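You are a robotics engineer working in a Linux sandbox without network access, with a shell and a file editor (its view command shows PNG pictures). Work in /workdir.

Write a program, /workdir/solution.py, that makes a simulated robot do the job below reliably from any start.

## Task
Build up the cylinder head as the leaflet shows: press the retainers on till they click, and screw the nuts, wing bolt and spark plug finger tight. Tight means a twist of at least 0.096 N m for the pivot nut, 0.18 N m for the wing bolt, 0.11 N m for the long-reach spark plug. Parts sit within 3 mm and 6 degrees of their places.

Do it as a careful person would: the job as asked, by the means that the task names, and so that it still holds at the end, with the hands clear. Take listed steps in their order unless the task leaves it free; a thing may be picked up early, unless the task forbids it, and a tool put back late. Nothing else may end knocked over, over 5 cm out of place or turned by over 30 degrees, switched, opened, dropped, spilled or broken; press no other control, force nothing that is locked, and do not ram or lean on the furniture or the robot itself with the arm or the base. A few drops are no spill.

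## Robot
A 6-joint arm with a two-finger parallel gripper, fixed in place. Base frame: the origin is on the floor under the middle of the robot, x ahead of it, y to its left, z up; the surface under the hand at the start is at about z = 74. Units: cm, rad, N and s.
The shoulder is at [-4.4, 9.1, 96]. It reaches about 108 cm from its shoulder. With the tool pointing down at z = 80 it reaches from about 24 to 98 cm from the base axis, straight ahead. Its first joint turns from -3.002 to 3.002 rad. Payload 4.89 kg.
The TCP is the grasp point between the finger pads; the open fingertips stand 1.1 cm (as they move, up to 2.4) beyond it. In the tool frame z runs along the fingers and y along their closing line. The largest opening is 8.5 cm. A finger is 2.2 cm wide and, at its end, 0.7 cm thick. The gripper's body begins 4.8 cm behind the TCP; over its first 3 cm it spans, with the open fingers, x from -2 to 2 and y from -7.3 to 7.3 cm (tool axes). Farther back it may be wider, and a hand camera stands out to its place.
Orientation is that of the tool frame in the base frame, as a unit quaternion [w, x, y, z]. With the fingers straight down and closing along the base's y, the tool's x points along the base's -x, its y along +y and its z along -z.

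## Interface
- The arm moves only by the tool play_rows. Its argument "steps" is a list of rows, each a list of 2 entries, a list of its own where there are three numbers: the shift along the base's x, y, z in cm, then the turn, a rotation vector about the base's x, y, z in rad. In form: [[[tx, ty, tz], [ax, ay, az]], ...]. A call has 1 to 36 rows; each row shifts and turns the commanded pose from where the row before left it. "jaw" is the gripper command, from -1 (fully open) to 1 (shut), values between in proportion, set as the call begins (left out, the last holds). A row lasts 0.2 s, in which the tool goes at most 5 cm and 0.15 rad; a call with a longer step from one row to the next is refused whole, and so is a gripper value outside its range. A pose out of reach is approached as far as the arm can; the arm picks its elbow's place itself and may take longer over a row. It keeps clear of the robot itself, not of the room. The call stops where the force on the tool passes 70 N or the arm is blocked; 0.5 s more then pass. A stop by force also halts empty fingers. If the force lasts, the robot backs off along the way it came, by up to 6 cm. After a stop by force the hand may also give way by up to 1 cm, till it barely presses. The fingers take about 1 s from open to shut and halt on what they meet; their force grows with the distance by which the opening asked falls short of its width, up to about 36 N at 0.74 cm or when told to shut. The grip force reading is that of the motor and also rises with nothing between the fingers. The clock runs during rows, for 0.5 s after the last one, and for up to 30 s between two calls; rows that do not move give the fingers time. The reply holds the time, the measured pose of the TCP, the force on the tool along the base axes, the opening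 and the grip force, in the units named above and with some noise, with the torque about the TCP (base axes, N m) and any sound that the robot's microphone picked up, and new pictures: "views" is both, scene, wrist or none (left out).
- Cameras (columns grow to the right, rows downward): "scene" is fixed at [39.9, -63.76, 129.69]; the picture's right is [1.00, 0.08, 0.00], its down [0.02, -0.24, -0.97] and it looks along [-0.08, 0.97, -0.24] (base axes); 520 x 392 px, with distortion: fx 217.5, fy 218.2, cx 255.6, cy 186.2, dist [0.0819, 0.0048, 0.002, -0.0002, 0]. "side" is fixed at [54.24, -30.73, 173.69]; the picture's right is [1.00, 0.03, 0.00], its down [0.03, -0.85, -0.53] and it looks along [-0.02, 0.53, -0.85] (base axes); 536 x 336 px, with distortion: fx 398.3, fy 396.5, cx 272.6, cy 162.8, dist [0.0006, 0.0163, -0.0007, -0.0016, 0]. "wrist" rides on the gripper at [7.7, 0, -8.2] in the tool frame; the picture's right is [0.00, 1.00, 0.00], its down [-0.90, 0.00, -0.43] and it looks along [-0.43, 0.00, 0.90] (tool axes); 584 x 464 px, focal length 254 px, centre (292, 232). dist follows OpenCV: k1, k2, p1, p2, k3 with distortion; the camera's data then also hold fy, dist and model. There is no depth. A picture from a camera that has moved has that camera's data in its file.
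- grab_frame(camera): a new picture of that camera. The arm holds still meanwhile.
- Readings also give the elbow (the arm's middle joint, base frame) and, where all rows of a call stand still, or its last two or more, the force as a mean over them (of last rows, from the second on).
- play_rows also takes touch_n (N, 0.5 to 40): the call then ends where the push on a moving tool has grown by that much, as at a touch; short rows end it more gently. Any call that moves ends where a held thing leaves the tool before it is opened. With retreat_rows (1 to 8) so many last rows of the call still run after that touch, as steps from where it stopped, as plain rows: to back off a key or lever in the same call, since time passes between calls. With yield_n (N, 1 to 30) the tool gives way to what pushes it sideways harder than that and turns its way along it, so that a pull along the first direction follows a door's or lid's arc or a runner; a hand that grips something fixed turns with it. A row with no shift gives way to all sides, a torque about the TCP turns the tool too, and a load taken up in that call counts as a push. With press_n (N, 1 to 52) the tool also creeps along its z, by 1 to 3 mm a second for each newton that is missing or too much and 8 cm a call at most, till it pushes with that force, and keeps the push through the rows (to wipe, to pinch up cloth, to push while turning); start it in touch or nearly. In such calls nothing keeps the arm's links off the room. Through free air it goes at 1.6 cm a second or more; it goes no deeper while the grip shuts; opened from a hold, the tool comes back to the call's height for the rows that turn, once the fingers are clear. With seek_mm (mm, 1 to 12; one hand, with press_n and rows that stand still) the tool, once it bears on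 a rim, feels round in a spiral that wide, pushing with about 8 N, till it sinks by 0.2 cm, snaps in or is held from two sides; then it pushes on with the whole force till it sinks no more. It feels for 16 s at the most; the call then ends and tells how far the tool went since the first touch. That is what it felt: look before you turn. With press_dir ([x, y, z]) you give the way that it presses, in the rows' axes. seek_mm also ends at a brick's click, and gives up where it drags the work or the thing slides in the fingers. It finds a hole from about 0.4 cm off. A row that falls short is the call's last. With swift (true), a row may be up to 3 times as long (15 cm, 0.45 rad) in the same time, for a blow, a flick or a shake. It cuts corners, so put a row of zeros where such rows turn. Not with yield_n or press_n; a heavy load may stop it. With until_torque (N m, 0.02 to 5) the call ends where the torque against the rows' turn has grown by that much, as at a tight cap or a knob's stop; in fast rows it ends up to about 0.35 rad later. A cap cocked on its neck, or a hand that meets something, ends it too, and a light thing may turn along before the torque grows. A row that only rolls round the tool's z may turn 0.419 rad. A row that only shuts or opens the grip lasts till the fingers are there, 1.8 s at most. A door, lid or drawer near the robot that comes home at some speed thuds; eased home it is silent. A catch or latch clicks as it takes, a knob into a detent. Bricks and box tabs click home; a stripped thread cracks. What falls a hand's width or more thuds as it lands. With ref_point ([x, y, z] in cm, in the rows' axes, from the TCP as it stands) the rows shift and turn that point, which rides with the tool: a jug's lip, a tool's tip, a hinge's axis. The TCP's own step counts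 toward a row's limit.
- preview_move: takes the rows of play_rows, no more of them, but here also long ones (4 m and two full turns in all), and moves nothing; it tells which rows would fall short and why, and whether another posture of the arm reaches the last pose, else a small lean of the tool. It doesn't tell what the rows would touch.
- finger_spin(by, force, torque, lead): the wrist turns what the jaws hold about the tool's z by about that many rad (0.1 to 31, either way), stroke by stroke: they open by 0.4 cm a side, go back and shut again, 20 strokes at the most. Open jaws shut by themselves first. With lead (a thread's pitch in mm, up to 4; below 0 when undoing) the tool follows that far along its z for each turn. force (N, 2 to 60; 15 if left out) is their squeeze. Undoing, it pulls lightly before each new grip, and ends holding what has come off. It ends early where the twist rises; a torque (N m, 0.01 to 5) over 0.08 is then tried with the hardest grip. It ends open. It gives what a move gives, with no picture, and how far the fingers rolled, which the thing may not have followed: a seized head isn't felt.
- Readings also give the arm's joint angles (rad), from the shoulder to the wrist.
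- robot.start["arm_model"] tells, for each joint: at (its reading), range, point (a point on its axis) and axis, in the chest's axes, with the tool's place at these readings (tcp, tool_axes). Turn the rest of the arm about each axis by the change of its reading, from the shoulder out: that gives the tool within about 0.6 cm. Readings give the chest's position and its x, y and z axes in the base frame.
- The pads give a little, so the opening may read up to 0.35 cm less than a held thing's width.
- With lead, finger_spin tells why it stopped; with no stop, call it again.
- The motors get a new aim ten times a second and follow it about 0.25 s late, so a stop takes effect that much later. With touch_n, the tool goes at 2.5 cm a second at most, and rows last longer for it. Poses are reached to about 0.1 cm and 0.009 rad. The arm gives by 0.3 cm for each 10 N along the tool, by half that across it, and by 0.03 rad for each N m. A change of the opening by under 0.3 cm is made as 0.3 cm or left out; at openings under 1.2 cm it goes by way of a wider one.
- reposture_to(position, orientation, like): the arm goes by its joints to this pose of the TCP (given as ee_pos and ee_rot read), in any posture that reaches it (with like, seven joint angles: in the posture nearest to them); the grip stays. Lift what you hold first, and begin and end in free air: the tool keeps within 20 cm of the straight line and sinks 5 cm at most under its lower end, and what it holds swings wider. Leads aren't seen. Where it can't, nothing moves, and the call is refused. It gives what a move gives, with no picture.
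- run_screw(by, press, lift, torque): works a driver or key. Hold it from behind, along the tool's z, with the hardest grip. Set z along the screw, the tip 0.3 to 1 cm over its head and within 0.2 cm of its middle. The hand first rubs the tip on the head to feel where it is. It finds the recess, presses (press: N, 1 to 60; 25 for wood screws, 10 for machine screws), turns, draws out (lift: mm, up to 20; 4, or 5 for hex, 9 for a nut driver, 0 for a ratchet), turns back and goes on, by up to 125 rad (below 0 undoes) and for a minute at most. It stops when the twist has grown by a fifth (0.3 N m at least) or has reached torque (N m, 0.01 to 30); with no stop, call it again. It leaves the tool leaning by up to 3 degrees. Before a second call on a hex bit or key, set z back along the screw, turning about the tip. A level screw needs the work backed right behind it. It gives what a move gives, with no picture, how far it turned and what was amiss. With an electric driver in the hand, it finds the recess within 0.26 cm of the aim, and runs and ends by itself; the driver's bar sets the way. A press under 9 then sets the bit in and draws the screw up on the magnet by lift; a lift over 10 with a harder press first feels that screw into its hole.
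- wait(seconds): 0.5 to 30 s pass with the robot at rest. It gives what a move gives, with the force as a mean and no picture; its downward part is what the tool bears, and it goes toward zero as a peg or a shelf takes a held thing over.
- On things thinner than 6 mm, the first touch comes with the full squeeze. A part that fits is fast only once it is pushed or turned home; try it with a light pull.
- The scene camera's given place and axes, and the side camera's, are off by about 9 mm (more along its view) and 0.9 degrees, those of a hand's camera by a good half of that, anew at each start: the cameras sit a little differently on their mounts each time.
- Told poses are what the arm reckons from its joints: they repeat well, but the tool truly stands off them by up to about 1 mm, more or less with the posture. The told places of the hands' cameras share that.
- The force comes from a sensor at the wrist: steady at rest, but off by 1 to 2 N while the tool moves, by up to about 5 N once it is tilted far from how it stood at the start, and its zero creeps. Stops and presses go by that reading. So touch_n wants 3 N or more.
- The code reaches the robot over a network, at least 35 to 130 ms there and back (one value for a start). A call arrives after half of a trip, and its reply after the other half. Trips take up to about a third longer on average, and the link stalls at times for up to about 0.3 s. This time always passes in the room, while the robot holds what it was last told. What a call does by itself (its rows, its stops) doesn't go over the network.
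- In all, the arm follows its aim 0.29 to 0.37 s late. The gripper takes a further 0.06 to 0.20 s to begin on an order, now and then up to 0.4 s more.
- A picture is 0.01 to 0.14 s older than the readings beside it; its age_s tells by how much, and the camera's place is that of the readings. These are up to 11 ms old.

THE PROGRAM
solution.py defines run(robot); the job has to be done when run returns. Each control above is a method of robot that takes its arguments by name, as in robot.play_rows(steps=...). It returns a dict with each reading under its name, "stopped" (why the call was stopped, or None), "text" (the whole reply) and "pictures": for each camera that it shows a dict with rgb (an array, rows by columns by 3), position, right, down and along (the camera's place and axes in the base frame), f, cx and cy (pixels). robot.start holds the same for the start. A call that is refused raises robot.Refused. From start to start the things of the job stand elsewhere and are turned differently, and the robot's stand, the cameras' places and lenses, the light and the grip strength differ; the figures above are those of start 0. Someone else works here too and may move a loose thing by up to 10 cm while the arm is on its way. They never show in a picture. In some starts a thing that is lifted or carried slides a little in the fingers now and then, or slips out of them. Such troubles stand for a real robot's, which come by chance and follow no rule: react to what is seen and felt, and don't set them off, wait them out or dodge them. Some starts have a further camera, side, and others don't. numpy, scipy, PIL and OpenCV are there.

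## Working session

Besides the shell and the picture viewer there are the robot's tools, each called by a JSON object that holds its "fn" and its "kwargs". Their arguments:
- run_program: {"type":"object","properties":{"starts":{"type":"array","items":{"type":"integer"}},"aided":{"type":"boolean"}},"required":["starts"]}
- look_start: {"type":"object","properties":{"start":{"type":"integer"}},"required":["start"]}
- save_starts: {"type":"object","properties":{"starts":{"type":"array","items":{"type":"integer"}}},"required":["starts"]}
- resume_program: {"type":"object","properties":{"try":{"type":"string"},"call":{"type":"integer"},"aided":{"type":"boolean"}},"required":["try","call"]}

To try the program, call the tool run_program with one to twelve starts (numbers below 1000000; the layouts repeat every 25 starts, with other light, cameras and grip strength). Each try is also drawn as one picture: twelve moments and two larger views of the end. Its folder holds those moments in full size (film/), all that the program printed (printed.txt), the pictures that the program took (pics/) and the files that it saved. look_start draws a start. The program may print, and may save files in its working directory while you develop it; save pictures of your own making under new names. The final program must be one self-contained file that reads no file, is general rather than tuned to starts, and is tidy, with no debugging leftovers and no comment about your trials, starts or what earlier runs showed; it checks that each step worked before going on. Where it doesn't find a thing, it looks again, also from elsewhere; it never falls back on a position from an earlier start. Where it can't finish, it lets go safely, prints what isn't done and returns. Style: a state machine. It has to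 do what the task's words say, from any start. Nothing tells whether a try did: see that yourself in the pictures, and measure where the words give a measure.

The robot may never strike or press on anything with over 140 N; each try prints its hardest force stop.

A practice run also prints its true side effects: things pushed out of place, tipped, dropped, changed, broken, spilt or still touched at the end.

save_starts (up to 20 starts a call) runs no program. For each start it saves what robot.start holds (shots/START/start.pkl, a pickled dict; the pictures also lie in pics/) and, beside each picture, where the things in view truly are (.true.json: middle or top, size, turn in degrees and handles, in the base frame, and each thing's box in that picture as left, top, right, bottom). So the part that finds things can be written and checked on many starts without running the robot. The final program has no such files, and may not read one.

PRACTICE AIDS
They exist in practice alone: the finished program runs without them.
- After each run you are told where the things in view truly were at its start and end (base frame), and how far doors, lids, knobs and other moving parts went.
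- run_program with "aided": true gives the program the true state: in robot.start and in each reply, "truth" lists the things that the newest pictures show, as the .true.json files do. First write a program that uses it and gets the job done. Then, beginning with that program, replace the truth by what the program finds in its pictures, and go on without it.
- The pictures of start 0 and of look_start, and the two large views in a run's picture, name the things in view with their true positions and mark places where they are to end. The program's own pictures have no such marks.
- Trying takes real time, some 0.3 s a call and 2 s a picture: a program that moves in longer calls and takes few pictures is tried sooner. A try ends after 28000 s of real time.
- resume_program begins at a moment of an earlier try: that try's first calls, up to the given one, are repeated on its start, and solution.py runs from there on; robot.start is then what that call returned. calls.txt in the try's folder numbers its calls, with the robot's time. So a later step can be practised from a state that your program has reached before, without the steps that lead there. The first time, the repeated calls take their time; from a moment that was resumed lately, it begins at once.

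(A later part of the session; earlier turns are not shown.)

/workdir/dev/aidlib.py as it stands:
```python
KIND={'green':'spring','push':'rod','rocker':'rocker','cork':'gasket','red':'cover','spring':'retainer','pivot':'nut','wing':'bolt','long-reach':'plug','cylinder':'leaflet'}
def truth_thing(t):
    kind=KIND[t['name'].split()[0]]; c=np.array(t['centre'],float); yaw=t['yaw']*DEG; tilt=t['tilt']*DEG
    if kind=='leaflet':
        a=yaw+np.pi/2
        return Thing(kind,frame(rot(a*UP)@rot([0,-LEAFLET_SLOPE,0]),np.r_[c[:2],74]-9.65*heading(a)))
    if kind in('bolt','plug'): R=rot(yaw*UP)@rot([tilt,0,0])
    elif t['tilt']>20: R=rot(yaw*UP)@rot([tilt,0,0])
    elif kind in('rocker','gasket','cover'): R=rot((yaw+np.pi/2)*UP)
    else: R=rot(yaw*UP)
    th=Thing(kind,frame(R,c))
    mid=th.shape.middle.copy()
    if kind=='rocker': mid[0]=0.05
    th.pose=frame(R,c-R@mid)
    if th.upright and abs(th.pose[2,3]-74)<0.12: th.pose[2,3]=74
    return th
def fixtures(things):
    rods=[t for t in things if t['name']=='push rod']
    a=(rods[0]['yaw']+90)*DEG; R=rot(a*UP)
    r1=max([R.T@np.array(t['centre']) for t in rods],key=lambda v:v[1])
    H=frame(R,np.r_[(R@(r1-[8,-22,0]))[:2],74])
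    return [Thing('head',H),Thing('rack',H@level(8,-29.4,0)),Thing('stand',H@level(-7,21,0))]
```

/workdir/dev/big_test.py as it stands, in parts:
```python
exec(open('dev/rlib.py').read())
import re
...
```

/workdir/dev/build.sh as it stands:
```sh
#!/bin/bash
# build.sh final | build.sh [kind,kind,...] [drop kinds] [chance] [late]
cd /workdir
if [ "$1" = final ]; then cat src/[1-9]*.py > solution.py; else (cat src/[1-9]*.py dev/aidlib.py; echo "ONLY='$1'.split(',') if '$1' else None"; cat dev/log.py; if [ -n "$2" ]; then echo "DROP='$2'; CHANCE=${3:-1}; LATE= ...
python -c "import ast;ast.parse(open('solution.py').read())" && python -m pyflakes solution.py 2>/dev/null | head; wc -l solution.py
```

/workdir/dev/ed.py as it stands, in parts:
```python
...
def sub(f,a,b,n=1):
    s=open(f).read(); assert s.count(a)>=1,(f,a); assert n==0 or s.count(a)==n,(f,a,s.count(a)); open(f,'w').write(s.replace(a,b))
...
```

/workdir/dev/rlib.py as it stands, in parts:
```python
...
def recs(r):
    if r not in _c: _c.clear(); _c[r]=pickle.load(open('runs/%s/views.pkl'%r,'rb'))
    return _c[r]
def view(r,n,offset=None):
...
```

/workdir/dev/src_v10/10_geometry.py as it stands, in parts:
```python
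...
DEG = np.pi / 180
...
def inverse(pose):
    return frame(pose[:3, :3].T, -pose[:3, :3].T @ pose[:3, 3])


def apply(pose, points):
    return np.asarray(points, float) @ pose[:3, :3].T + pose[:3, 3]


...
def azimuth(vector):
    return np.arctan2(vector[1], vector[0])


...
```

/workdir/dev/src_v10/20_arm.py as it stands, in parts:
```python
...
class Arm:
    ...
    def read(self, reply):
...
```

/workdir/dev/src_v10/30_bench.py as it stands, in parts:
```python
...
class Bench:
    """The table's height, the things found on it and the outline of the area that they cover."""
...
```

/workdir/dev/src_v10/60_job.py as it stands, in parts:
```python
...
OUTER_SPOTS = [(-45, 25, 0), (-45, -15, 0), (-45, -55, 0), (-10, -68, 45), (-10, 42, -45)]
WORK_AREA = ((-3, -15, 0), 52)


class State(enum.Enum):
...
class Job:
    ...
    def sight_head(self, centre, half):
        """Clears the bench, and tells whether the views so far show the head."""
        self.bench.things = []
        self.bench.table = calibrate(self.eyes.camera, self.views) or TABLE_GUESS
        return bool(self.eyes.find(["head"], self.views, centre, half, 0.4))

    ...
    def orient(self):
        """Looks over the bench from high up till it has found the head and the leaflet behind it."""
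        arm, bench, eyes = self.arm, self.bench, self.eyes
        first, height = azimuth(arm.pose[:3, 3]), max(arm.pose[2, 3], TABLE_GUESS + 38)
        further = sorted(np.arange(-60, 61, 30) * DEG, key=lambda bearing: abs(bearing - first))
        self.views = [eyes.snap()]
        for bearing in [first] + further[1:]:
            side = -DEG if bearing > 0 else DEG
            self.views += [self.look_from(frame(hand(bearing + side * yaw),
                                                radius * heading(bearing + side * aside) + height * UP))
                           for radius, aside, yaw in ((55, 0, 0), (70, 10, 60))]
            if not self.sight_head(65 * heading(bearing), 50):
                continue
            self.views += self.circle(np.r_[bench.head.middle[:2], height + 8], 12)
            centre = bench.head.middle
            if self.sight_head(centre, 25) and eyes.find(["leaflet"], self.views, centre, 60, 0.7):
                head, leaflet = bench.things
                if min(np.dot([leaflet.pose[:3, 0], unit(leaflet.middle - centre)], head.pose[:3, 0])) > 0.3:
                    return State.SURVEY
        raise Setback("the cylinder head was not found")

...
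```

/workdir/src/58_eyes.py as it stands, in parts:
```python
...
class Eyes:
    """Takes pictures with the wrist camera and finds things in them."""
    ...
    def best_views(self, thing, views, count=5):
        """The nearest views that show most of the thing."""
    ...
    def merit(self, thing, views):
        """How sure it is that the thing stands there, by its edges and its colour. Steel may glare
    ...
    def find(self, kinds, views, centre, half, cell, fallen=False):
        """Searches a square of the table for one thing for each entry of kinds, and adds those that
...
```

View /tmp/a.png

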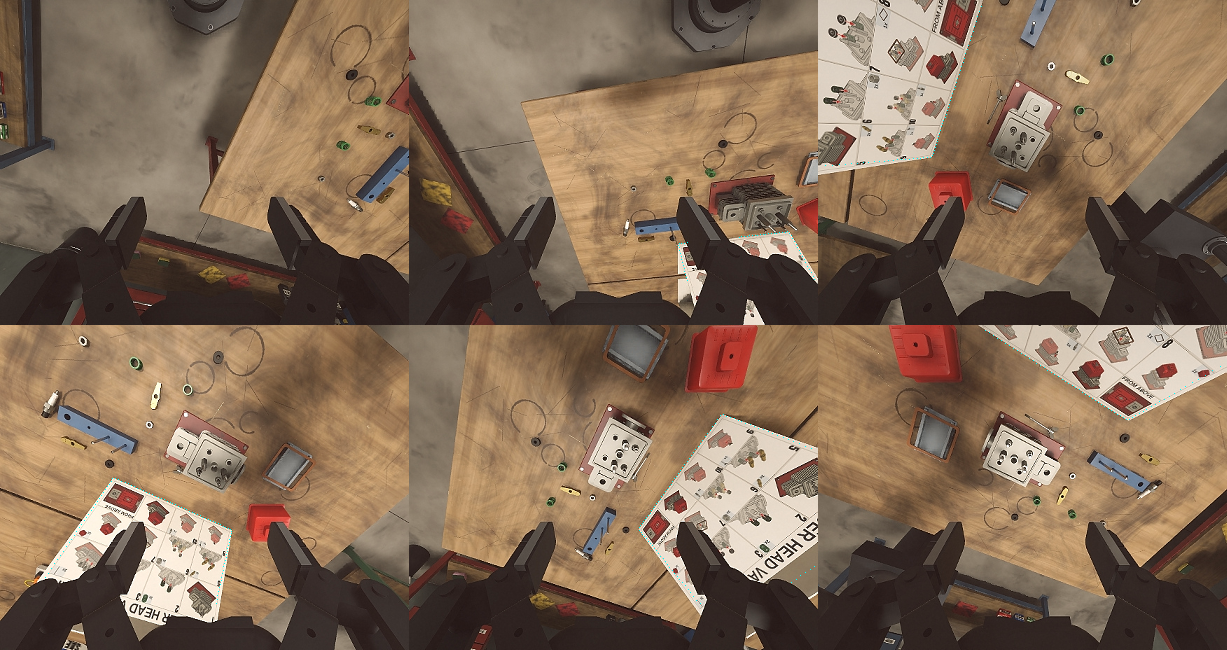

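```bash
cd /workdir; cat > /tmp/or3.py <<'E'
exec(open('dev/rlib.py').read())
from multiprocessing import Pool
cv2.setNumThreads(1)
def one(r):
    try:
        R=recs(r); O=[d for d in R if d['state']=='orient']
        k=[i for i,d in enumerate(O) if any(t[0]=='head' for t in d['things'])][0]
        ns=[d['n'] for d in O[:k+4]]; d=R[k+4]
        V=[view(r,n,d['offset'].copy()) for n in ns]
        for v in V: v.camera=V[-1].camera
        head=[t for t in view(r,d['n']).things if t.kind=='head'][0]; out=[]
        for centre,half in ((head.middle,60),(apply(head.pose,(30,0,0)),40)):
            b=Bench(d['table']); b.things=[head]; E=Eyes(None,b)
            f=E.find(['leaflet'],V,centre,half,0.7)
            L=inverse(head.pose)@f[0].pose if f else None
            out.append((round(L[0,3],1),round(L[1,3],1),round(azimuth(L[:3,0])/DEG),round(E.merit(f[0],E.best_views(f[0],V)),2)) if f else None)
        return r,len(O),out
    except Exception as e: return r,0,repr(e)
rs=[r[5:-10] for r in sorted(glob.glob('runs/0[456]*/views.pkl'))]
print(len(rs))
with Pool(8) as p: res=p.map(one,rs[-110:],1)
ok=[x for x in res if x[1]]
print(len(ok),'old found',sum(x[2][0] is not None for x in ok),'new found',sum(x[2][1] is not None for x in ok),'layouts',len({int(x[0].split('start')[1])%25 for x in ok}))
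A=np.array([x[2][1] for x in ok if x[2][1]],float); print(A.min(0),A.max(0))
for x in res:
    if not x[1] or x[1]>7 or None in x[2] or abs(np.subtract(*x[2])[:3]).max()>1.5: print(x[0],x[1],str(x[2]).replace('np.float64',''))
E
OMP_NUM_THREADS=1 OPENBLAS_NUM_THREADS=1 timeout 560 python /tmp/or3.py
```

```text
127
73 old found 72 new found 73 layouts 22
[ 12.4  -14.6   -2.     0.71] [20.5   2.2   5.    0.98]
042_start811 0 IndexError('list index out of range')
042_start812 0 IndexError('list index out of range')
044_start905 0 IndexError('list index out of range')
044_start907 0 IndexError('list index out of range')
044_start912 0 IndexError('list index out of range')
045_start912 0 IndexError('list index out of range')
046_start1001 0 IndexError('list index out of range')
046_start1003 0 IndexError('list index out of range')
046_start1004 0 IndexError('list index out of range')
046_start1006 0 IndexError('list index out of range')
046_start1008 0 IndexError('list index out of range')
046_start1014 0 IndexError('list index out of range')
046_start1015 0 IndexError('list index out of range')
047_start1002 0 IndexError('list index out of range')
047_start1013 0 IndexError('list index out of range')
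048_start1016 0 IndexError('list index out of range')
048_start1017 0 IndexError('list index out of range')
048_start1018 0 IndexError('list index out of range')
048_start1019 0 IndexError('list index out of range')
048_start1020 0 IndexError('list index out of range')
048_start1022 0 IndexError('list index out of range')
048_start1023 0 IndexError('list index out of range')
048_start1024 0 IndexError('list index out of range')
048_start1030 0 IndexError('list index out of range')
048_start1032 0 IndexError('list index out of range')
048_start1034 0 IndexError('list index out of range')
049_start1040 0 IndexError('list index out of range')
049_start1041 0 IndexError('list index out of range')
049_start1042 0 IndexError('list index out of range')
049_start1043 0 IndexError('list index out of range')
049_start1044 0 IndexError('list index out of range')
049_start1045 0 IndexError('list index out of range')
049_start1046 0 IndexError('list index out of range')
049_start1052 0 IndexError('list index out of range')
049_start1053 0 IndexError('list index out of range')
049_start1055 0 IndexError('list index out of range')
050_start1057 13 [((20.4), (-1.7), 0, (0.81)), ((20.4), (-2.5), 0, (0.82))]
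050_start1080 9 [((20.4), (-1.6), 0, (0.78)), ((20.4), (-1.6), 0, (0.78))]
051_start1100 9 [((19.0), (-3.6), 0, (0.81)), ((19.0), (-3.6), 0, (0.81))]
051_start1107 13 [((20.2), (-2.0), 0, (0.94)), ((20.2), (-2.0), 0, (0.94))]
051_start1113 9 [((20.3), (-1.8), 0, (0.88)), ((20.3), (-1.7), 0, (0.87))]
053_start1131 11 [((18.8), (-2.3), 1, (0.9)), ((18.8), (-2.3), 1, (0.9))]
053_start1139 0 IndexError('list index out of range')
054_start1173 13 [((20.3), (-1.7), 0, (0.86)), ((20.3), (-1.7), 0, (0.86))]
056_start1200 9 [((18.9), (-3.8), 0, (0.94)), ((18.9), (-3.8), 0, (0.94))]
056_start1207 11 [((20.2), (-1.9), 0, (0.92)), ((20.1), (-2.0), 0, (0.95))]
060_start1236 9 [((20.2), (-2.0), 0, (0.98)), ((20.2), (-2.0), 0, (0.98))]
061_start1251 34 [None, ((20.2), (-2.0), 0, (0.91))]
061_start1264 13 [((20.4), (-2.4), 0, (0.81)), ((20.4), (-2.4), 0, (0.81))]
```

```bash
cd /workdir; python - <<'E'
exec(open('dev/ed.py').read())
sub('src/60_job.py','''WORK_AREA = ((-3, -15, 0), 52)
''','''WORK_AREA = ((-3, -15, 0), 52)
LEAFLET_AREA = ((30, 0, 0), 40)
''')
sub('src/60_job.py','''            if self.sight_head(centre, 25) and eyes.find(["leaflet"], self.views, centre, 60, 0.7):
''','''            if self.sight_head(centre, 25) and eyes.find(
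                    ["leaflet"], self.views, apply(bench.head.pose, LEAFLET_AREA[0]), LEAFLET_AREA[1], 0.7):
''')
E
dev/build.sh final; python dev/lint.py | tail -1; cp solution.py dev/sol_062.py; diff dev/sol_058.py solution.py
```

```text
2448 solution.py
[] []
698c698
<     "bolt": [Hold((0, 0, 9.3), (1, 0, 0), 3.6, 0.8, fits="upright"),
---
>     "bolt": [Hold((0, 0, 9.3), (0, 1, 0), 0.4, 0.42, fits="upright"),
1743c1743,1744
<         cocked = 0.03 if part.kind == "bolt" and hold.closing is not None else 0.007
---
>         thin = part.kind in SHAFTS and hold.width < 1
>         cocked = 0.03 if part.kind == "bolt" and not thin else 0.007
1750c1751
<         if shaken or part.kind != "rod":
---
>         if shaken or not thin:
1846a1848
> LEAFLET_AREA = ((30, 0, 0), 40)
2038c2040,2041
<             if self.sight_head(centre, 25) and eyes.find(["leaflet"], self.views, centre, 60, 0.7):
---
>             if self.sight_head(centre, 25) and eyes.find(
>                     ["leaflet"], self.views, apply(bench.head.pose, LEAFLET_AREA[0]), LEAFLET_AREA[1], 0.7):
```

{"fn": "run_program", "kwargs": {"starts": [2036,2039,2040,2043,2046,2047,2049,2051,2058]}}

```text
start 2036: the program ran to its end; ended at 1782 s after 748 calls; force stops 0; side effects: none; picture: runs/062_start2036/film.png
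truly, at the start (base frame, cm): green valve spring middle [57.1, -38.2, 75.2], turned -125.0 degrees; push rod middle [69.0, -32.0, 79.2], turned -90.0 degrees; rocker arm middle [81.7, -49.1, 74.7], turned -121.0 degrees; green valve spring middle [35.6, -43.3, 75.2], turned 38.0 degrees; push rod middle [69.0, -36.5, 79.2], turned -90.0 degrees; rocker arm middle [75.3, -17.5, 74.7], turned -60.0 degrees; cork cover gasket middle [54.0, 11.0, 75.5], turned -90.0 degrees; red rocker cover middle [70.0, 5.5, 78.0], turned 60.0 degrees; spring retainer middle [83.2, -37.3, 74.5], turned -128.0 degrees; pivot nut middle [55.1, -27.5, 74.6], turned 1.0 degrees; spring retainer middle [74.4, -30.5, 74.5], turned 41.0 degrees; pivot nut middle [68.0, -24.9, 74.6], turned -72.0 degrees; wing bolt middle [60.6, -59.8, 74.7], turned 151.0 degrees; long-reach spark plug middle [43.7, -27.2, 75.0], turned 24.0 degrees; cylinder head leaflet middle [90.9, -12.0, 87.3], turned -90.0 degrees
truly, at the end (base frame, cm): green valve spring middle [63.7, -12.6, 85.2], turned -111.0 degrees; push rod middle [58.6, -12.5, 82.7], turned -60.0 degrees; rocker arm middle [61.0, -7.4, 88.3], turned -90.0 degrees; green valve spring middle [63.7, -7.4, 85.2], turned 114.0 degrees; push rod middle [58.6, -7.3, 82.7], turned -60.0 degrees; rocker arm middle [61.0, -12.6, 88.3], turned -90.0 degrees; cork cover gasket middle [61.0, -10.0, 84.1], turned 90.0 degrees; red rocker cover middle [61.0, -10.0, 88.3], turned 90.0 degrees; spring retainer middle [63.6, -7.4, 86.7], turned -68.0 degrees; pivot nut middle [61.0, -7.4, 89.6], turned 146.0 degrees; spring retainer middle [63.6, -12.6, 86.7], turned 42.0 degrees; pivot nut middle [61.0, -12.6, 89.6], turned 21.0 degrees; wing bolt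 middle [61.0, -10.0, 89.6], turned 1.0 degrees; long-reach spark plug middle [61.0, -19.0, 84.6], turned 120.0 degrees; cylinder head leaflet middle [90.9, -12.0, 87.3], turned -90.0 degrees
The spring retainer clicked home.
The spring retainer clicked home.
The pivot nut is tight at 0.36 N m.
The pivot nut is tight at 0.23 N m.
The wing bolt is tight at 0.35 N m.
The spark plug is tight at 0.59 N m.
The cylinder head is built up.

start 2039: the program ran to its end; ended at 2241 s after 889 calls; force stops 0; side effects: none; picture: runs/062_start2039/film.png
truly, at the start (base frame, cm): green valve spring middle [56.4, 27.7, 75.2], turned -66.0 degrees; push rod middle [64.3, 40.3, 79.2], turned -45.0 degrees; rocker arm middle [32.3, 34.7, 74.7], turned -133.0 degrees; green valve spring middle [34.5, 26.5, 75.2], turned 62.0 degrees; push rod middle [67.5, 37.1, 79.2], turned -45.0 degrees; rocker arm middle [79.7, 14.5, 74.7], turned 8.0 degrees; cork cover gasket middle [23.7, 60.2, 75.5], turned -37.0 degrees; red rocker cover middle [30.0, 83.0, 78.0], turned 67.0 degrees; spring retainer middle [65.6, 25.2, 74.5], turned -14.0 degrees; pivot nut middle [59.0, 54.8, 74.6], turned -76.0 degrees; spring retainer middle [44.6, 28.5, 74.5], turned 81.0 degrees; pivot nut middle [75.9, 38.2, 74.6], turned 6.0 degrees; wing bolt middle [47.1, 69.8, 74.7], turned 14.0 degrees; long-reach spark plug middle [78.1, 11.4, 75.0], turned 11.0 degrees
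truly, at the end (base frame, cm): green valve spring middle [43.2, 53.9, 85.2], turned -36.0 degrees; push rod middle [43.3, 46.6, 82.7], turned -33.0 degrees; rocker arm middle [45.0, 48.4, 88.3], turned -45.0 degrees; green valve spring middle [46.8, 50.2, 85.2], turned 65.0 degrees; push rod middle [39.6, 50.3, 82.7], turned -164.0 degrees; rocker arm middle [41.3, 52.0, 88.3], turned -46.0 degrees; cork cover gasket middle [43.1, 50.1, 84.1], turned -45.0 degrees; red rocker cover middle [43.2, 50.1, 88.3], turned -45.0 degrees; spring retainer middle [43.1, 53.9, 86.7], turned 15.0 degrees; pivot nut middle [45.0, 48.4, 89.6], turned -33.0 degrees; spring retainer middle [46.8, 50.2, 86.7], turned 96.0 degrees; pivot nut middle [41.3, 52.0, 89.6], turned 91.0 degrees; wing bolt middle [43.1, 50.2, 89.6], turned -126.0 degrees; long-reach spark plug middle [49.5, 43.8, 84.6], turned -180.0 degrees; cylinder head leaflet middle [65.7, 69.9, 87.3], turned -45.0 degrees
The spring retainer clicked home.
The spring retainer clicked home.
Setback: the part slipped out of the fingers.
Setback: the push rod is not where it was.
The pivot nut is tight at 0.43 N m.
The pivot nut is tight at 0.40 N m.
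The wing bolt is tight at 0.35 N m.
The spark plug is tight at 0.32 N m.
The cylinder head is built up.

start 2040: the program ran to its end; ended at 2041 s after 813 calls; force stops 0; side effects: none; picture: runs/062_start2040/film.png
truly, at the start (base frame, cm): green valve spring middle [73.6, -3.2, 75.2], turned 50.0 degrees; push rod middle [69.0, -32.0, 79.2], turned -90.0 degrees; rocker arm middle [50.9, -16.8, 74.7], turned -139.0 degrees; green valve spring middle [42.4, -7.0, 75.2], turned -125.0 degrees; push rod middle [69.0, -36.5, 79.2], turned -90.0 degrees; rocker arm middle [55.1, -43.5, 74.7], turned -43.0 degrees; cork cover gasket middle [54.0, 11.0, 75.5], turned -90.0 degrees; red rocker cover middle [70.4, 9.5, 78.0], turned -146.0 degrees; spring retainer middle [73.4, -11.3, 74.5], turned 62.0 degrees; pivot nut middle [62.9, -50.6, 74.6], turned -153.0 degrees; spring retainer middle [77.0, -48.4, 74.5], turned -159.0 degrees; pivot nut middle [63.3, -25.6, 74.6], turned -125.0 degrees; wing bolt middle [49.4, -52.4, 74.7], turned 52.0 degrees; long-reach spark plug middle [41.7, -42.1, 75.0], turned 52.0 degrees
truly, at the end (base frame, cm): green valve spring middle [63.6, -12.6, 85.2], turned 50.0 degrees; push rod middle [58.7, -12.6, 82.7], turned -56.0 degrees; rocker arm middle [60.9, -12.6, 88.3], turned -90.0 degrees; green valve spring middle [63.6, -7.4, 85.2], turned -95.0 degrees; push rod middle [58.6, -7.4, 82.7], turned -60.0 degrees; rocker arm middle [61.0, -7.4, 88.3], turned -90.0 degrees; cork cover gasket middle [60.9, -9.9, 84.1], turned -90.0 degrees; red rocker cover middle [61.0, -10.0, 88.3], turned 90.0 degrees; spring retainer middle [63.6, -12.6, 86.7], turned -29.0 degrees; pivot nut middle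 [61.0, -7.4, 89.6], turned -105.0 degrees; spring retainer middle [63.6, -7.4, 86.7], turned -144.0 degrees; pivot nut middle [61.0, -12.6, 89.6], turned 120.0 degrees; wing bolt middle [61.0, -10.0, 89.6], turned 68.0 degrees; long-reach spark plug middle [61.0, -19.0, 84.6], turned 120.0 degrees; cylinder head leaflet middle [90.9, -12.0, 87.3], turned -90.0 degrees
The spring retainer clicked home.
The spring retainer clicked home.
Setback: the part slipped out of the fingers.
Setback: the push rod is not where it was.
The pivot nut is tight at 0.40 N m.
The pivot nut is tight at 0.42 N m.
The wing bolt is tight at 0.35 N m.
The spark plug is tight at 0.61 N m.
The cylinder head is built up.

start 2043: the program ran to its end; ended at 2153 s after 918 calls; force stops 0; side effects: none; picture: runs/062_start2043/film.png
truly, at the start (base frame, cm): green valve spring middle [45.0, 40.2, 75.2], turned 149.0 degrees; push rod middle [75.0, 36.8, 79.2], turned -45.0 degrees; rocker arm middle [67.4, 54.0, 74.7], turned 9.0 degrees; green valve spring middle [41.7, 24.2, 75.2], turned 7.0 degrees; push rod middle [78.1, 33.6, 79.2], turned -45.0 degrees; rocker arm middle [76.9, 23.1, 74.7], turned 158.0 degrees; cork cover gasket middle [34.2, 57.0, 75.5], turned -46.0 degrees; red rocker cover middle [44.8, 68.0, 78.0], turned 132.0 degrees; spring retainer middle [94.2, 24.8, 74.5], turned 9.0 degrees; pivot nut middle [63.2, 29.7, 74.6], turned 49.0 degrees; spring retainer middle [43.7, 17.9, 74.5], turned -29.0 degrees; pivot nut middle [62.4, 21.6, 74.6], turned -125.0 degrees; wing bolt middle [80.8, 37.7, 74.7], turned -163.0 degrees; long-reach spark plug middle [73.1, 4.0, 75.0], turned 29.0 degrees
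truly, at the end (base frame, cm): green valve spring middle [57.4, 46.6, 85.2], turned 138.0 degrees; push rod middle [53.9, 43.1, 82.7], turned -30.0 degrees; rocker arm middle [55.6, 44.8, 88.3], turned -46.0 degrees; green valve spring middle [53.8, 50.3, 85.2], turned 37.0 degrees; push rod middle [50.2, 46.8, 82.7], turned -30.0 degrees; rocker arm middle [51.9, 48.5, 88.3], turned -44.0 degrees; cork cover gasket middle [53.8, 46.7, 84.1], turned -45.0 degrees; red rocker cover middle [53.8, 46.7, 88.3], turned 135.0 degrees; spring retainer middle [53.7, 50.3, 86.7], turned -149.0 degrees; pivot nut middle [55.6, 44.8, 89.6], turned -160.0 degrees; spring retainer middle [57.4, 46.7, 86.7], turned -12.0 degrees; pivot nut middle [51.9, 48.5, 89.6], turned -37.0 degrees; wing bolt middle [53.7, 46.7, 89.6], turned -142.0 degrees; long-reach spark plug middle [60.1, 40.3, 84.6], turned 167.0 degrees; cylinder head leaflet middle [72.8, 69.0, 87.3], turned -44.0 degrees
The spring retainer clicked home.
The spring retainer clicked home.
Setback: the rocker arm is not as it seemed.
Setback: the rocker arm is not where it was.
The pivot nut is tight at 0.36 N m.
The pivot nut is tight at 0.49 N m.
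The wing bolt is tight at 0.39 N m.
The spark plug is tight at 0.45 N m.
The cylinder head is built up.

start 2046: the program ran to its end; ended at 2175 s after 854 calls; force stops 0; side effects: none; picture: runs/062_start2046/film.png
truly, at the start (base frame, cm): green valve spring middle [71.0, 23.2, 75.2], turned -28.0 degrees; push rod middle [71.4, 33.2, 79.2], turned -45.0 degrees; rocker arm middle [61.8, 30.0, 74.7], turned -122.0 degrees; green valve spring middle [62.8, 10.7, 75.2], turned 59.0 degrees; push rod middle [74.6, 30.1, 79.2], turned -45.0 degrees; rocker arm middle [75.2, 13.7, 74.7], turned 72.0 degrees; cork cover gasket middle [31.4, 52.8, 75.5], turned -44.0 degrees; red rocker cover middle [47.0, 70.9, 78.0], turned -169.0 degrees; spring retainer middle [68.1, 36.1, 74.5], turned -105.0 degrees; pivot nut middle [94.0, 28.7, 74.6], turned -90.0 degrees; spring retainer middle [69.0, 4.7, 74.5], turned -174.0 degrees; pivot nut middle [56.7, 24.2, 74.6], turned -105.0 degrees; wing bolt middle [47.7, 18.0, 74.7], turned -74.0 degrees; long-reach spark plug middle [54.3, 27.3, 75.0], turned 89.0 degrees; cylinder head leaflet middle [73.1, 51.4, 87.3], turned -46.0 degrees
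truly, at the end (base frame, cm): green valve spring middle [53.9, 43.1, 85.2], turned 17.0 degrees; push rod middle [50.3, 39.6, 82.7], turned -30.0 degrees; rocker arm middle [52.1, 41.3, 88.3], turned -44.0 degrees; green valve spring middle [50.2, 46.8, 85.2], turned -32.0 degrees; push rod middle [46.7, 43.3, 82.7], turned -30.0 degrees; rocker arm middle [48.3, 45.0, 88.3], turned -46.0 degrees; cork cover gasket middle [50.2, 43.2, 84.1], turned -45.0 degrees; red rocker cover middle [50.2, 43.1, 88.3], turned 135.0 degrees; spring retainer middle [53.9, 43.1, 86.7], turned 92.0 degrees; pivot nut middle [48.4, 45.0, 89.6], turned 120.0 degrees; spring retainer middle [50.2, 46.8, 86.7], turned -145.0 degrees; pivot nut middle [52.0, 41.3, 89.6], turned 180.0 degrees; wing bolt middle [50.2, 43.1, 89.6], turned 48.0 degrees; long-reach spark plug middle [56.6, 36.8, 84.6], turned 107.0 degrees; cylinder head leaflet middle [73.1, 51.4, 87.3], turned -46.0 degrees
Setback: the valve spring is not as it seemed.
Setback: the valve spring is not where it was.
The spring retainer clicked home.
The spring retainer clicked home.
The pivot nut is tight at 0.40 N m.
The pivot nut is tight at 0.34 N m.
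The wing bolt is tight at 0.34 N m.
The spark plug is tight at 0.36 N m.
The cylinder head is built up.

start 2047: the program ran to its end; ended at 1952 s after 770 calls; force stops 0; side effects: none; picture: runs/062_start2047/film.png
truly, at the start (base frame, cm): green valve spring middle [73.8, 41.9, 75.2], turned 8.0 degrees; push rod middle [67.9, 36.8, 79.2], turned -45.0 degrees; rocker arm middle [36.3, 32.2, 74.7], turned -75.0 degrees; green valve spring middle [58.7, 30.6, 75.2], turned -138.0 degrees; push rod middle [71.1, 33.6, 79.2], turned -45.0 degrees; rocker arm middle [43.8, 18.7, 74.7], turned -92.0 degrees; cork cover gasket middle [26.4, 56.6, 75.5], turned -38.0 degrees; red rocker cover middle [41.0, 67.4, 78.0], turned 61.0 degrees; spring retainer middle [60.8, 13.6, 74.5], turned 66.0 degrees; pivot nut middle [59.5, 36.3, 74.6], turned -53.0 degrees; spring retainer middle [67.2, 20.4, 74.5], turned -122.0 degrees; pivot nut middle [63.5, 45.0, 74.6], turned 125.0 degrees; wing bolt middle [48.8, 30.8, 74.7], turned -151.0 degrees; long-reach spark plug middle [53.2, 11.3, 75.0], turned -122.0 degrees
truly, at the end (base frame, cm): green valve spring middle [46.7, 50.3, 85.2], turned 54.0 degrees; push rod middle [46.8, 43.2, 82.7], turned -29.0 degrees; rocker arm middle [48.5, 44.8, 88.3], turned -45.0 degrees; green valve spring middle [50.4, 46.7, 85.2], turned -139.0 degrees; push rod middle [43.2, 46.8, 82.7], turned -29.0 degrees; rocker arm middle [44.8, 48.5, 88.3], turned -45.0 degrees; cork cover gasket middle [46.6, 46.6, 84.1], turned -45.0 degrees; red rocker cover middle [46.7, 46.6, 88.3], turned -45.0 degrees; spring retainer middle [46.7, 50.3, 86.7], turned 96.0 degrees; pivot nut middle [48.5, 44.8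, 89.6], turned -99.0 degrees; spring retainer middle [50.3, 46.7, 86.7], turned -108.0 degrees; pivot nut middle [44.8, 48.5, 89.6], turned -153.0 degrees; wing bolt middle [46.7, 46.7, 89.6], turned 38.0 degrees; long-reach spark plug middle [53.0, 40.3, 84.6], turned 165.0 degrees; cylinder head leaflet middle [69.2, 66.4, 87.3], turned -45.0 degrees
The spring retainer clicked home.
The spring retainer clicked home.
The pivot nut is tight at 0.45 N m.
The pivot nut is tight at 0.29 N m.
The wing bolt is tight at 0.37 N m.
The spark plug is tight at 0.42 N m.
The cylinder head is built up.

start 2049: the program ran to its end; ended at 2066 s after 826 calls; force stops 0; side effects: none; picture: runs/062_start2049/film.png
truly, at the start (base frame, cm): green valve spring middle [72.4, 21.8, 75.2], turned 36.0 degrees; push rod middle [71.4, 40.3, 79.2], turned -45.0 degrees; rocker arm middle [67.3, 53.3, 74.7], turned 40.0 degrees; green valve spring middle [41.7, 40.6, 75.2], turned 124.0 degrees; push rod middle [74.6, 37.1, 79.2], turned -45.0 degrees; rocker arm middle [69.7, 11.2, 74.7], turned 143.0 degrees; cork cover gasket middle [30.0, 60.7, 75.5], turned -45.0 degrees; red rocker cover middle [42.8, 71.6, 78.0], turned 166.0 degrees; spring retainer middle [82.3, 41.5, 74.5], turned 141.0 degrees; pivot nut middle [88.1, 17.7, 74.6], turned -60.0 degrees; spring retainer middle [47.0, 11.9, 74.5], turned -176.0 degrees; pivot nut middle [44.0, 34.7, 74.6], turned -89.0 degrees; wing bolt middle [91.9, 44.4, 74.7], turned 38.0 degrees; long-reach spark plug middle [58.2, 34.2, 75.0], turned -85.0 degrees
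truly, at the end (base frame, cm): green valve spring middle [50.2, 54.0, 85.2], turned -139.0 degrees; push rod middle [50.4, 46.7, 82.7], turned -30.0 degrees; rocker arm middle [52.0, 48.4, 88.3], turned -45.0 degrees; green valve spring middle [53.8, 50.3, 85.2], turned 107.0 degrees; push rod middle [46.6, 50.4, 82.7], turned -30.0 degrees; rocker arm middle [48.3, 52.1, 88.3], turned -46.0 degrees; cork cover gasket middle [50.2, 50.2, 84.1], turned -45.0 degrees; red rocker cover middle [50.2, 50.3, 88.3], turned 135.0 degrees; spring retainer middle [53.9, 50.2, 86.7], turned 109.0 degrees; pivot nut middle [48.4, 52.0, 89.6], turned -33.0 degrees; spring retainer middle [50.2, 53.9, 86.7], turned -144.0 degrees; pivot nut middle [52.0, 48.4, 89.6], turned -38.0 degrees; wing bolt middle [50.2, 50.2, 89.6], turned 40.0 degrees; long-reach spark plug middle [56.6, 43.8, 84.6], turned 165.0 degrees; cylinder head leaflet middle [72.7, 69.9, 87.3], turned -45.0 degrees
Setback: the fingers did not close on the valve spring.
Setback: the valve spring is not where it was.
The spring retainer clicked home.
The spring retainer clicked home.
The pivot nut is tight at 0.44 N m.
The pivot nut is tight at 0.43 N m.
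The wing bolt is tight at 0.35 N m.
The spark plug is tight at 0.38 N m.
The cylinder head is built up.

start 2051: the program ran to its end; ended at 2626 s after 1024 calls; force stops 0; side effects: none; picture: runs/062_start2051/film.png
truly, at the start (base frame, cm): green valve spring middle [59.6, -33.1, 75.2], turned -158.0 degrees; push rod middle [79.0, -42.0, 79.2], turned -90.0 degrees; rocker arm middle [64.6, -39.4, 74.7], turned 96.0 degrees; green valve spring middle [60.5, -45.9, 75.2], turned 30.0 degrees; push rod middle [79.0, -46.5, 79.2], turned -90.0 degrees; rocker arm middle [86.0, -55.3, 74.7], turned 4.0 degrees; cork cover gasket middle [64.0, 1.0, 75.5], turned -90.0 degrees; red rocker cover middle [81.6, 6.3, 78.0], turned 118.0 degrees; spring retainer middle [50.5, -29.9, 74.5], turned -67.0 degrees; pivot nut middle [62.0, -57.6, 74.6], turned 73.0 degrees; spring retainer middle [87.3, -45.1, 74.5], turned 55.0 degrees; pivot nut middle [71.6, -38.6, 74.6], turned 125.0 degrees; wing bolt middle [79.8, -23.0, 74.7], turned -6.0 degrees; long-reach spark plug middle [78.6, -62.1, 75.0], turned -106.0 degrees
truly, at the end (base frame, cm): green valve spring middle [73.6, -22.6, 85.2], turned -143.0 degrees; push rod middle [68.6, -22.5, 82.7], turned -60.0 degrees; rocker arm middle [71.0, -22.5, 88.3], turned -90.0 degrees; green valve spring middle [73.6, -17.3, 85.2], turned 88.0 degrees; push rod middle [68.6, -17.3, 82.7], turned -60.0 degrees; rocker arm middle [71.0, -17.3, 88.3], turned -89.0 degrees; cork cover gasket middle [71.0, -20.0, 84.1], turned -90.0 degrees; red rocker cover middle [71.1, -19.9, 88.3], turned 90.0 degrees; spring retainer middle [73.6, -22.6, 86.7], turned -51.0 degrees; pivot nut middle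 [71.0, -17.4, 89.6], turned 142.0 degrees; spring retainer middle [73.6, -17.4, 86.7], turned -57.0 degrees; pivot nut middle [71.0, -22.6, 89.6], turned -163.0 degrees; wing bolt middle [71.0, -20.0, 89.6], turned -5.0 degrees; long-reach spark plug middle [71.0, -29.0, 84.6], turned 132.0 degrees; cylinder head leaflet middle [100.9, -22.0, 87.3], turned -90.0 degrees
The spring retainer clicked home.
Setback: the part slipped out of the fingers.
Setback: the spring retainer is not where it was.
Setback: the part slipped out of the fingers.
Setback: the spring retainer is not where it was.
The spring retainer clicked home.
Setback: the rocker arm does not sit right.
The pivot nut is tight at 0.46 N m.
The pivot nut is tight at 0.29 N m.
The wing bolt is tight at 0.36 N m.
The spark plug is tight at 0.39 N m.
The cylinder head is built up.

start 2058: the program ran to its end; ended at 1935 s after 768 calls; force stops 0; side effects: none; picture: runs/062_start2058/film.png
truly, at the start (base frame, cm): green valve spring middle [41.3, -13.7, 75.2], turned -154.0 degrees; push rod middle [69.0, -32.0, 79.2], turned -90.0 degrees; rocker arm middle [74.5, -54.5, 74.7], turned -31.0 degrees; green valve spring middle [74.9, -47.4, 75.2], turned -18.0 degrees; push rod middle [69.0, -36.5, 79.2], turned -90.0 degrees; rocker arm middle [45.1, -5.9, 74.7], turned 10.0 degrees; cork cover gasket middle [54.0, 11.0, 75.5], turned -90.0 degrees; red rocker cover middle [70.9, 16.1, 78.0], turned 129.0 degrees; spring retainer middle [58.5, -30.8, 74.5], turned -117.0 degrees; pivot nut middle [52.1, -32.3, 74.6], turned -86.0 degrees; spring retainer middle [77.1, -32.0, 74.5], turned -46.0 degrees; pivot nut middle [48.4, -34.2, 74.6], turned 153.0 degrees;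 wing bolt middle [74.6, -8.6, 74.7], turned 33.0 degrees; long-reach spark plug middle [60.0, -48.4, 75.0], turned 23.0 degrees
truly, at the end (base frame, cm): green valve spring middle [63.6, -12.6, 85.2], turned -139.0 degrees; push rod middle [58.6, -12.5, 82.7], turned -60.0 degrees; rocker arm middle [61.0, -7.5, 88.3], turned -89.0 degrees; green valve spring middle [63.6, -7.4, 85.2], turned 27.0 degrees; push rod middle [58.6, -7.4, 82.7], turned -61.0 degrees; rocker arm middle [60.9, -12.5, 88.3], turned -90.0 degrees; cork cover gasket middle [60.9, -9.9, 84.1], turned 90.0 degrees; red rocker cover middle [61.0, -9.9, 88.3], turned 89.0 degrees; spring retainer middle [63.6, -12.6, 86.7], turned -117.0 degrees; pivot nut middle [61.0, -12.6, 89.6], turned -121.0 degrees; spring retainer middle [63.6, -7.4, 86.7], turned -31.0 degrees; pivot nut middle [61.0, -7.4, 89.6], turned 146.0 degrees; wing bolt middle [61.0, -10.0, 89.6], turned 132.0 degrees; long-reach spark plug middle [61.0, -19.0, 84.6], turned 121.0 degrees; cylinder head leaflet middle [90.9, -12.0, 87.3], turned -90.0 degrees
The spring retainer clicked home.
The spring retainer clicked home.
The pivot nut is tight at 0.45 N m.
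Setback: the pivot nut is not as it seemed.
The pivot nut is tight at 0.36 N m.
The wing bolt is tight at 0.34 N m.
The spark plug is tight at 0.34 N m.
The cylinder head is built up.
```

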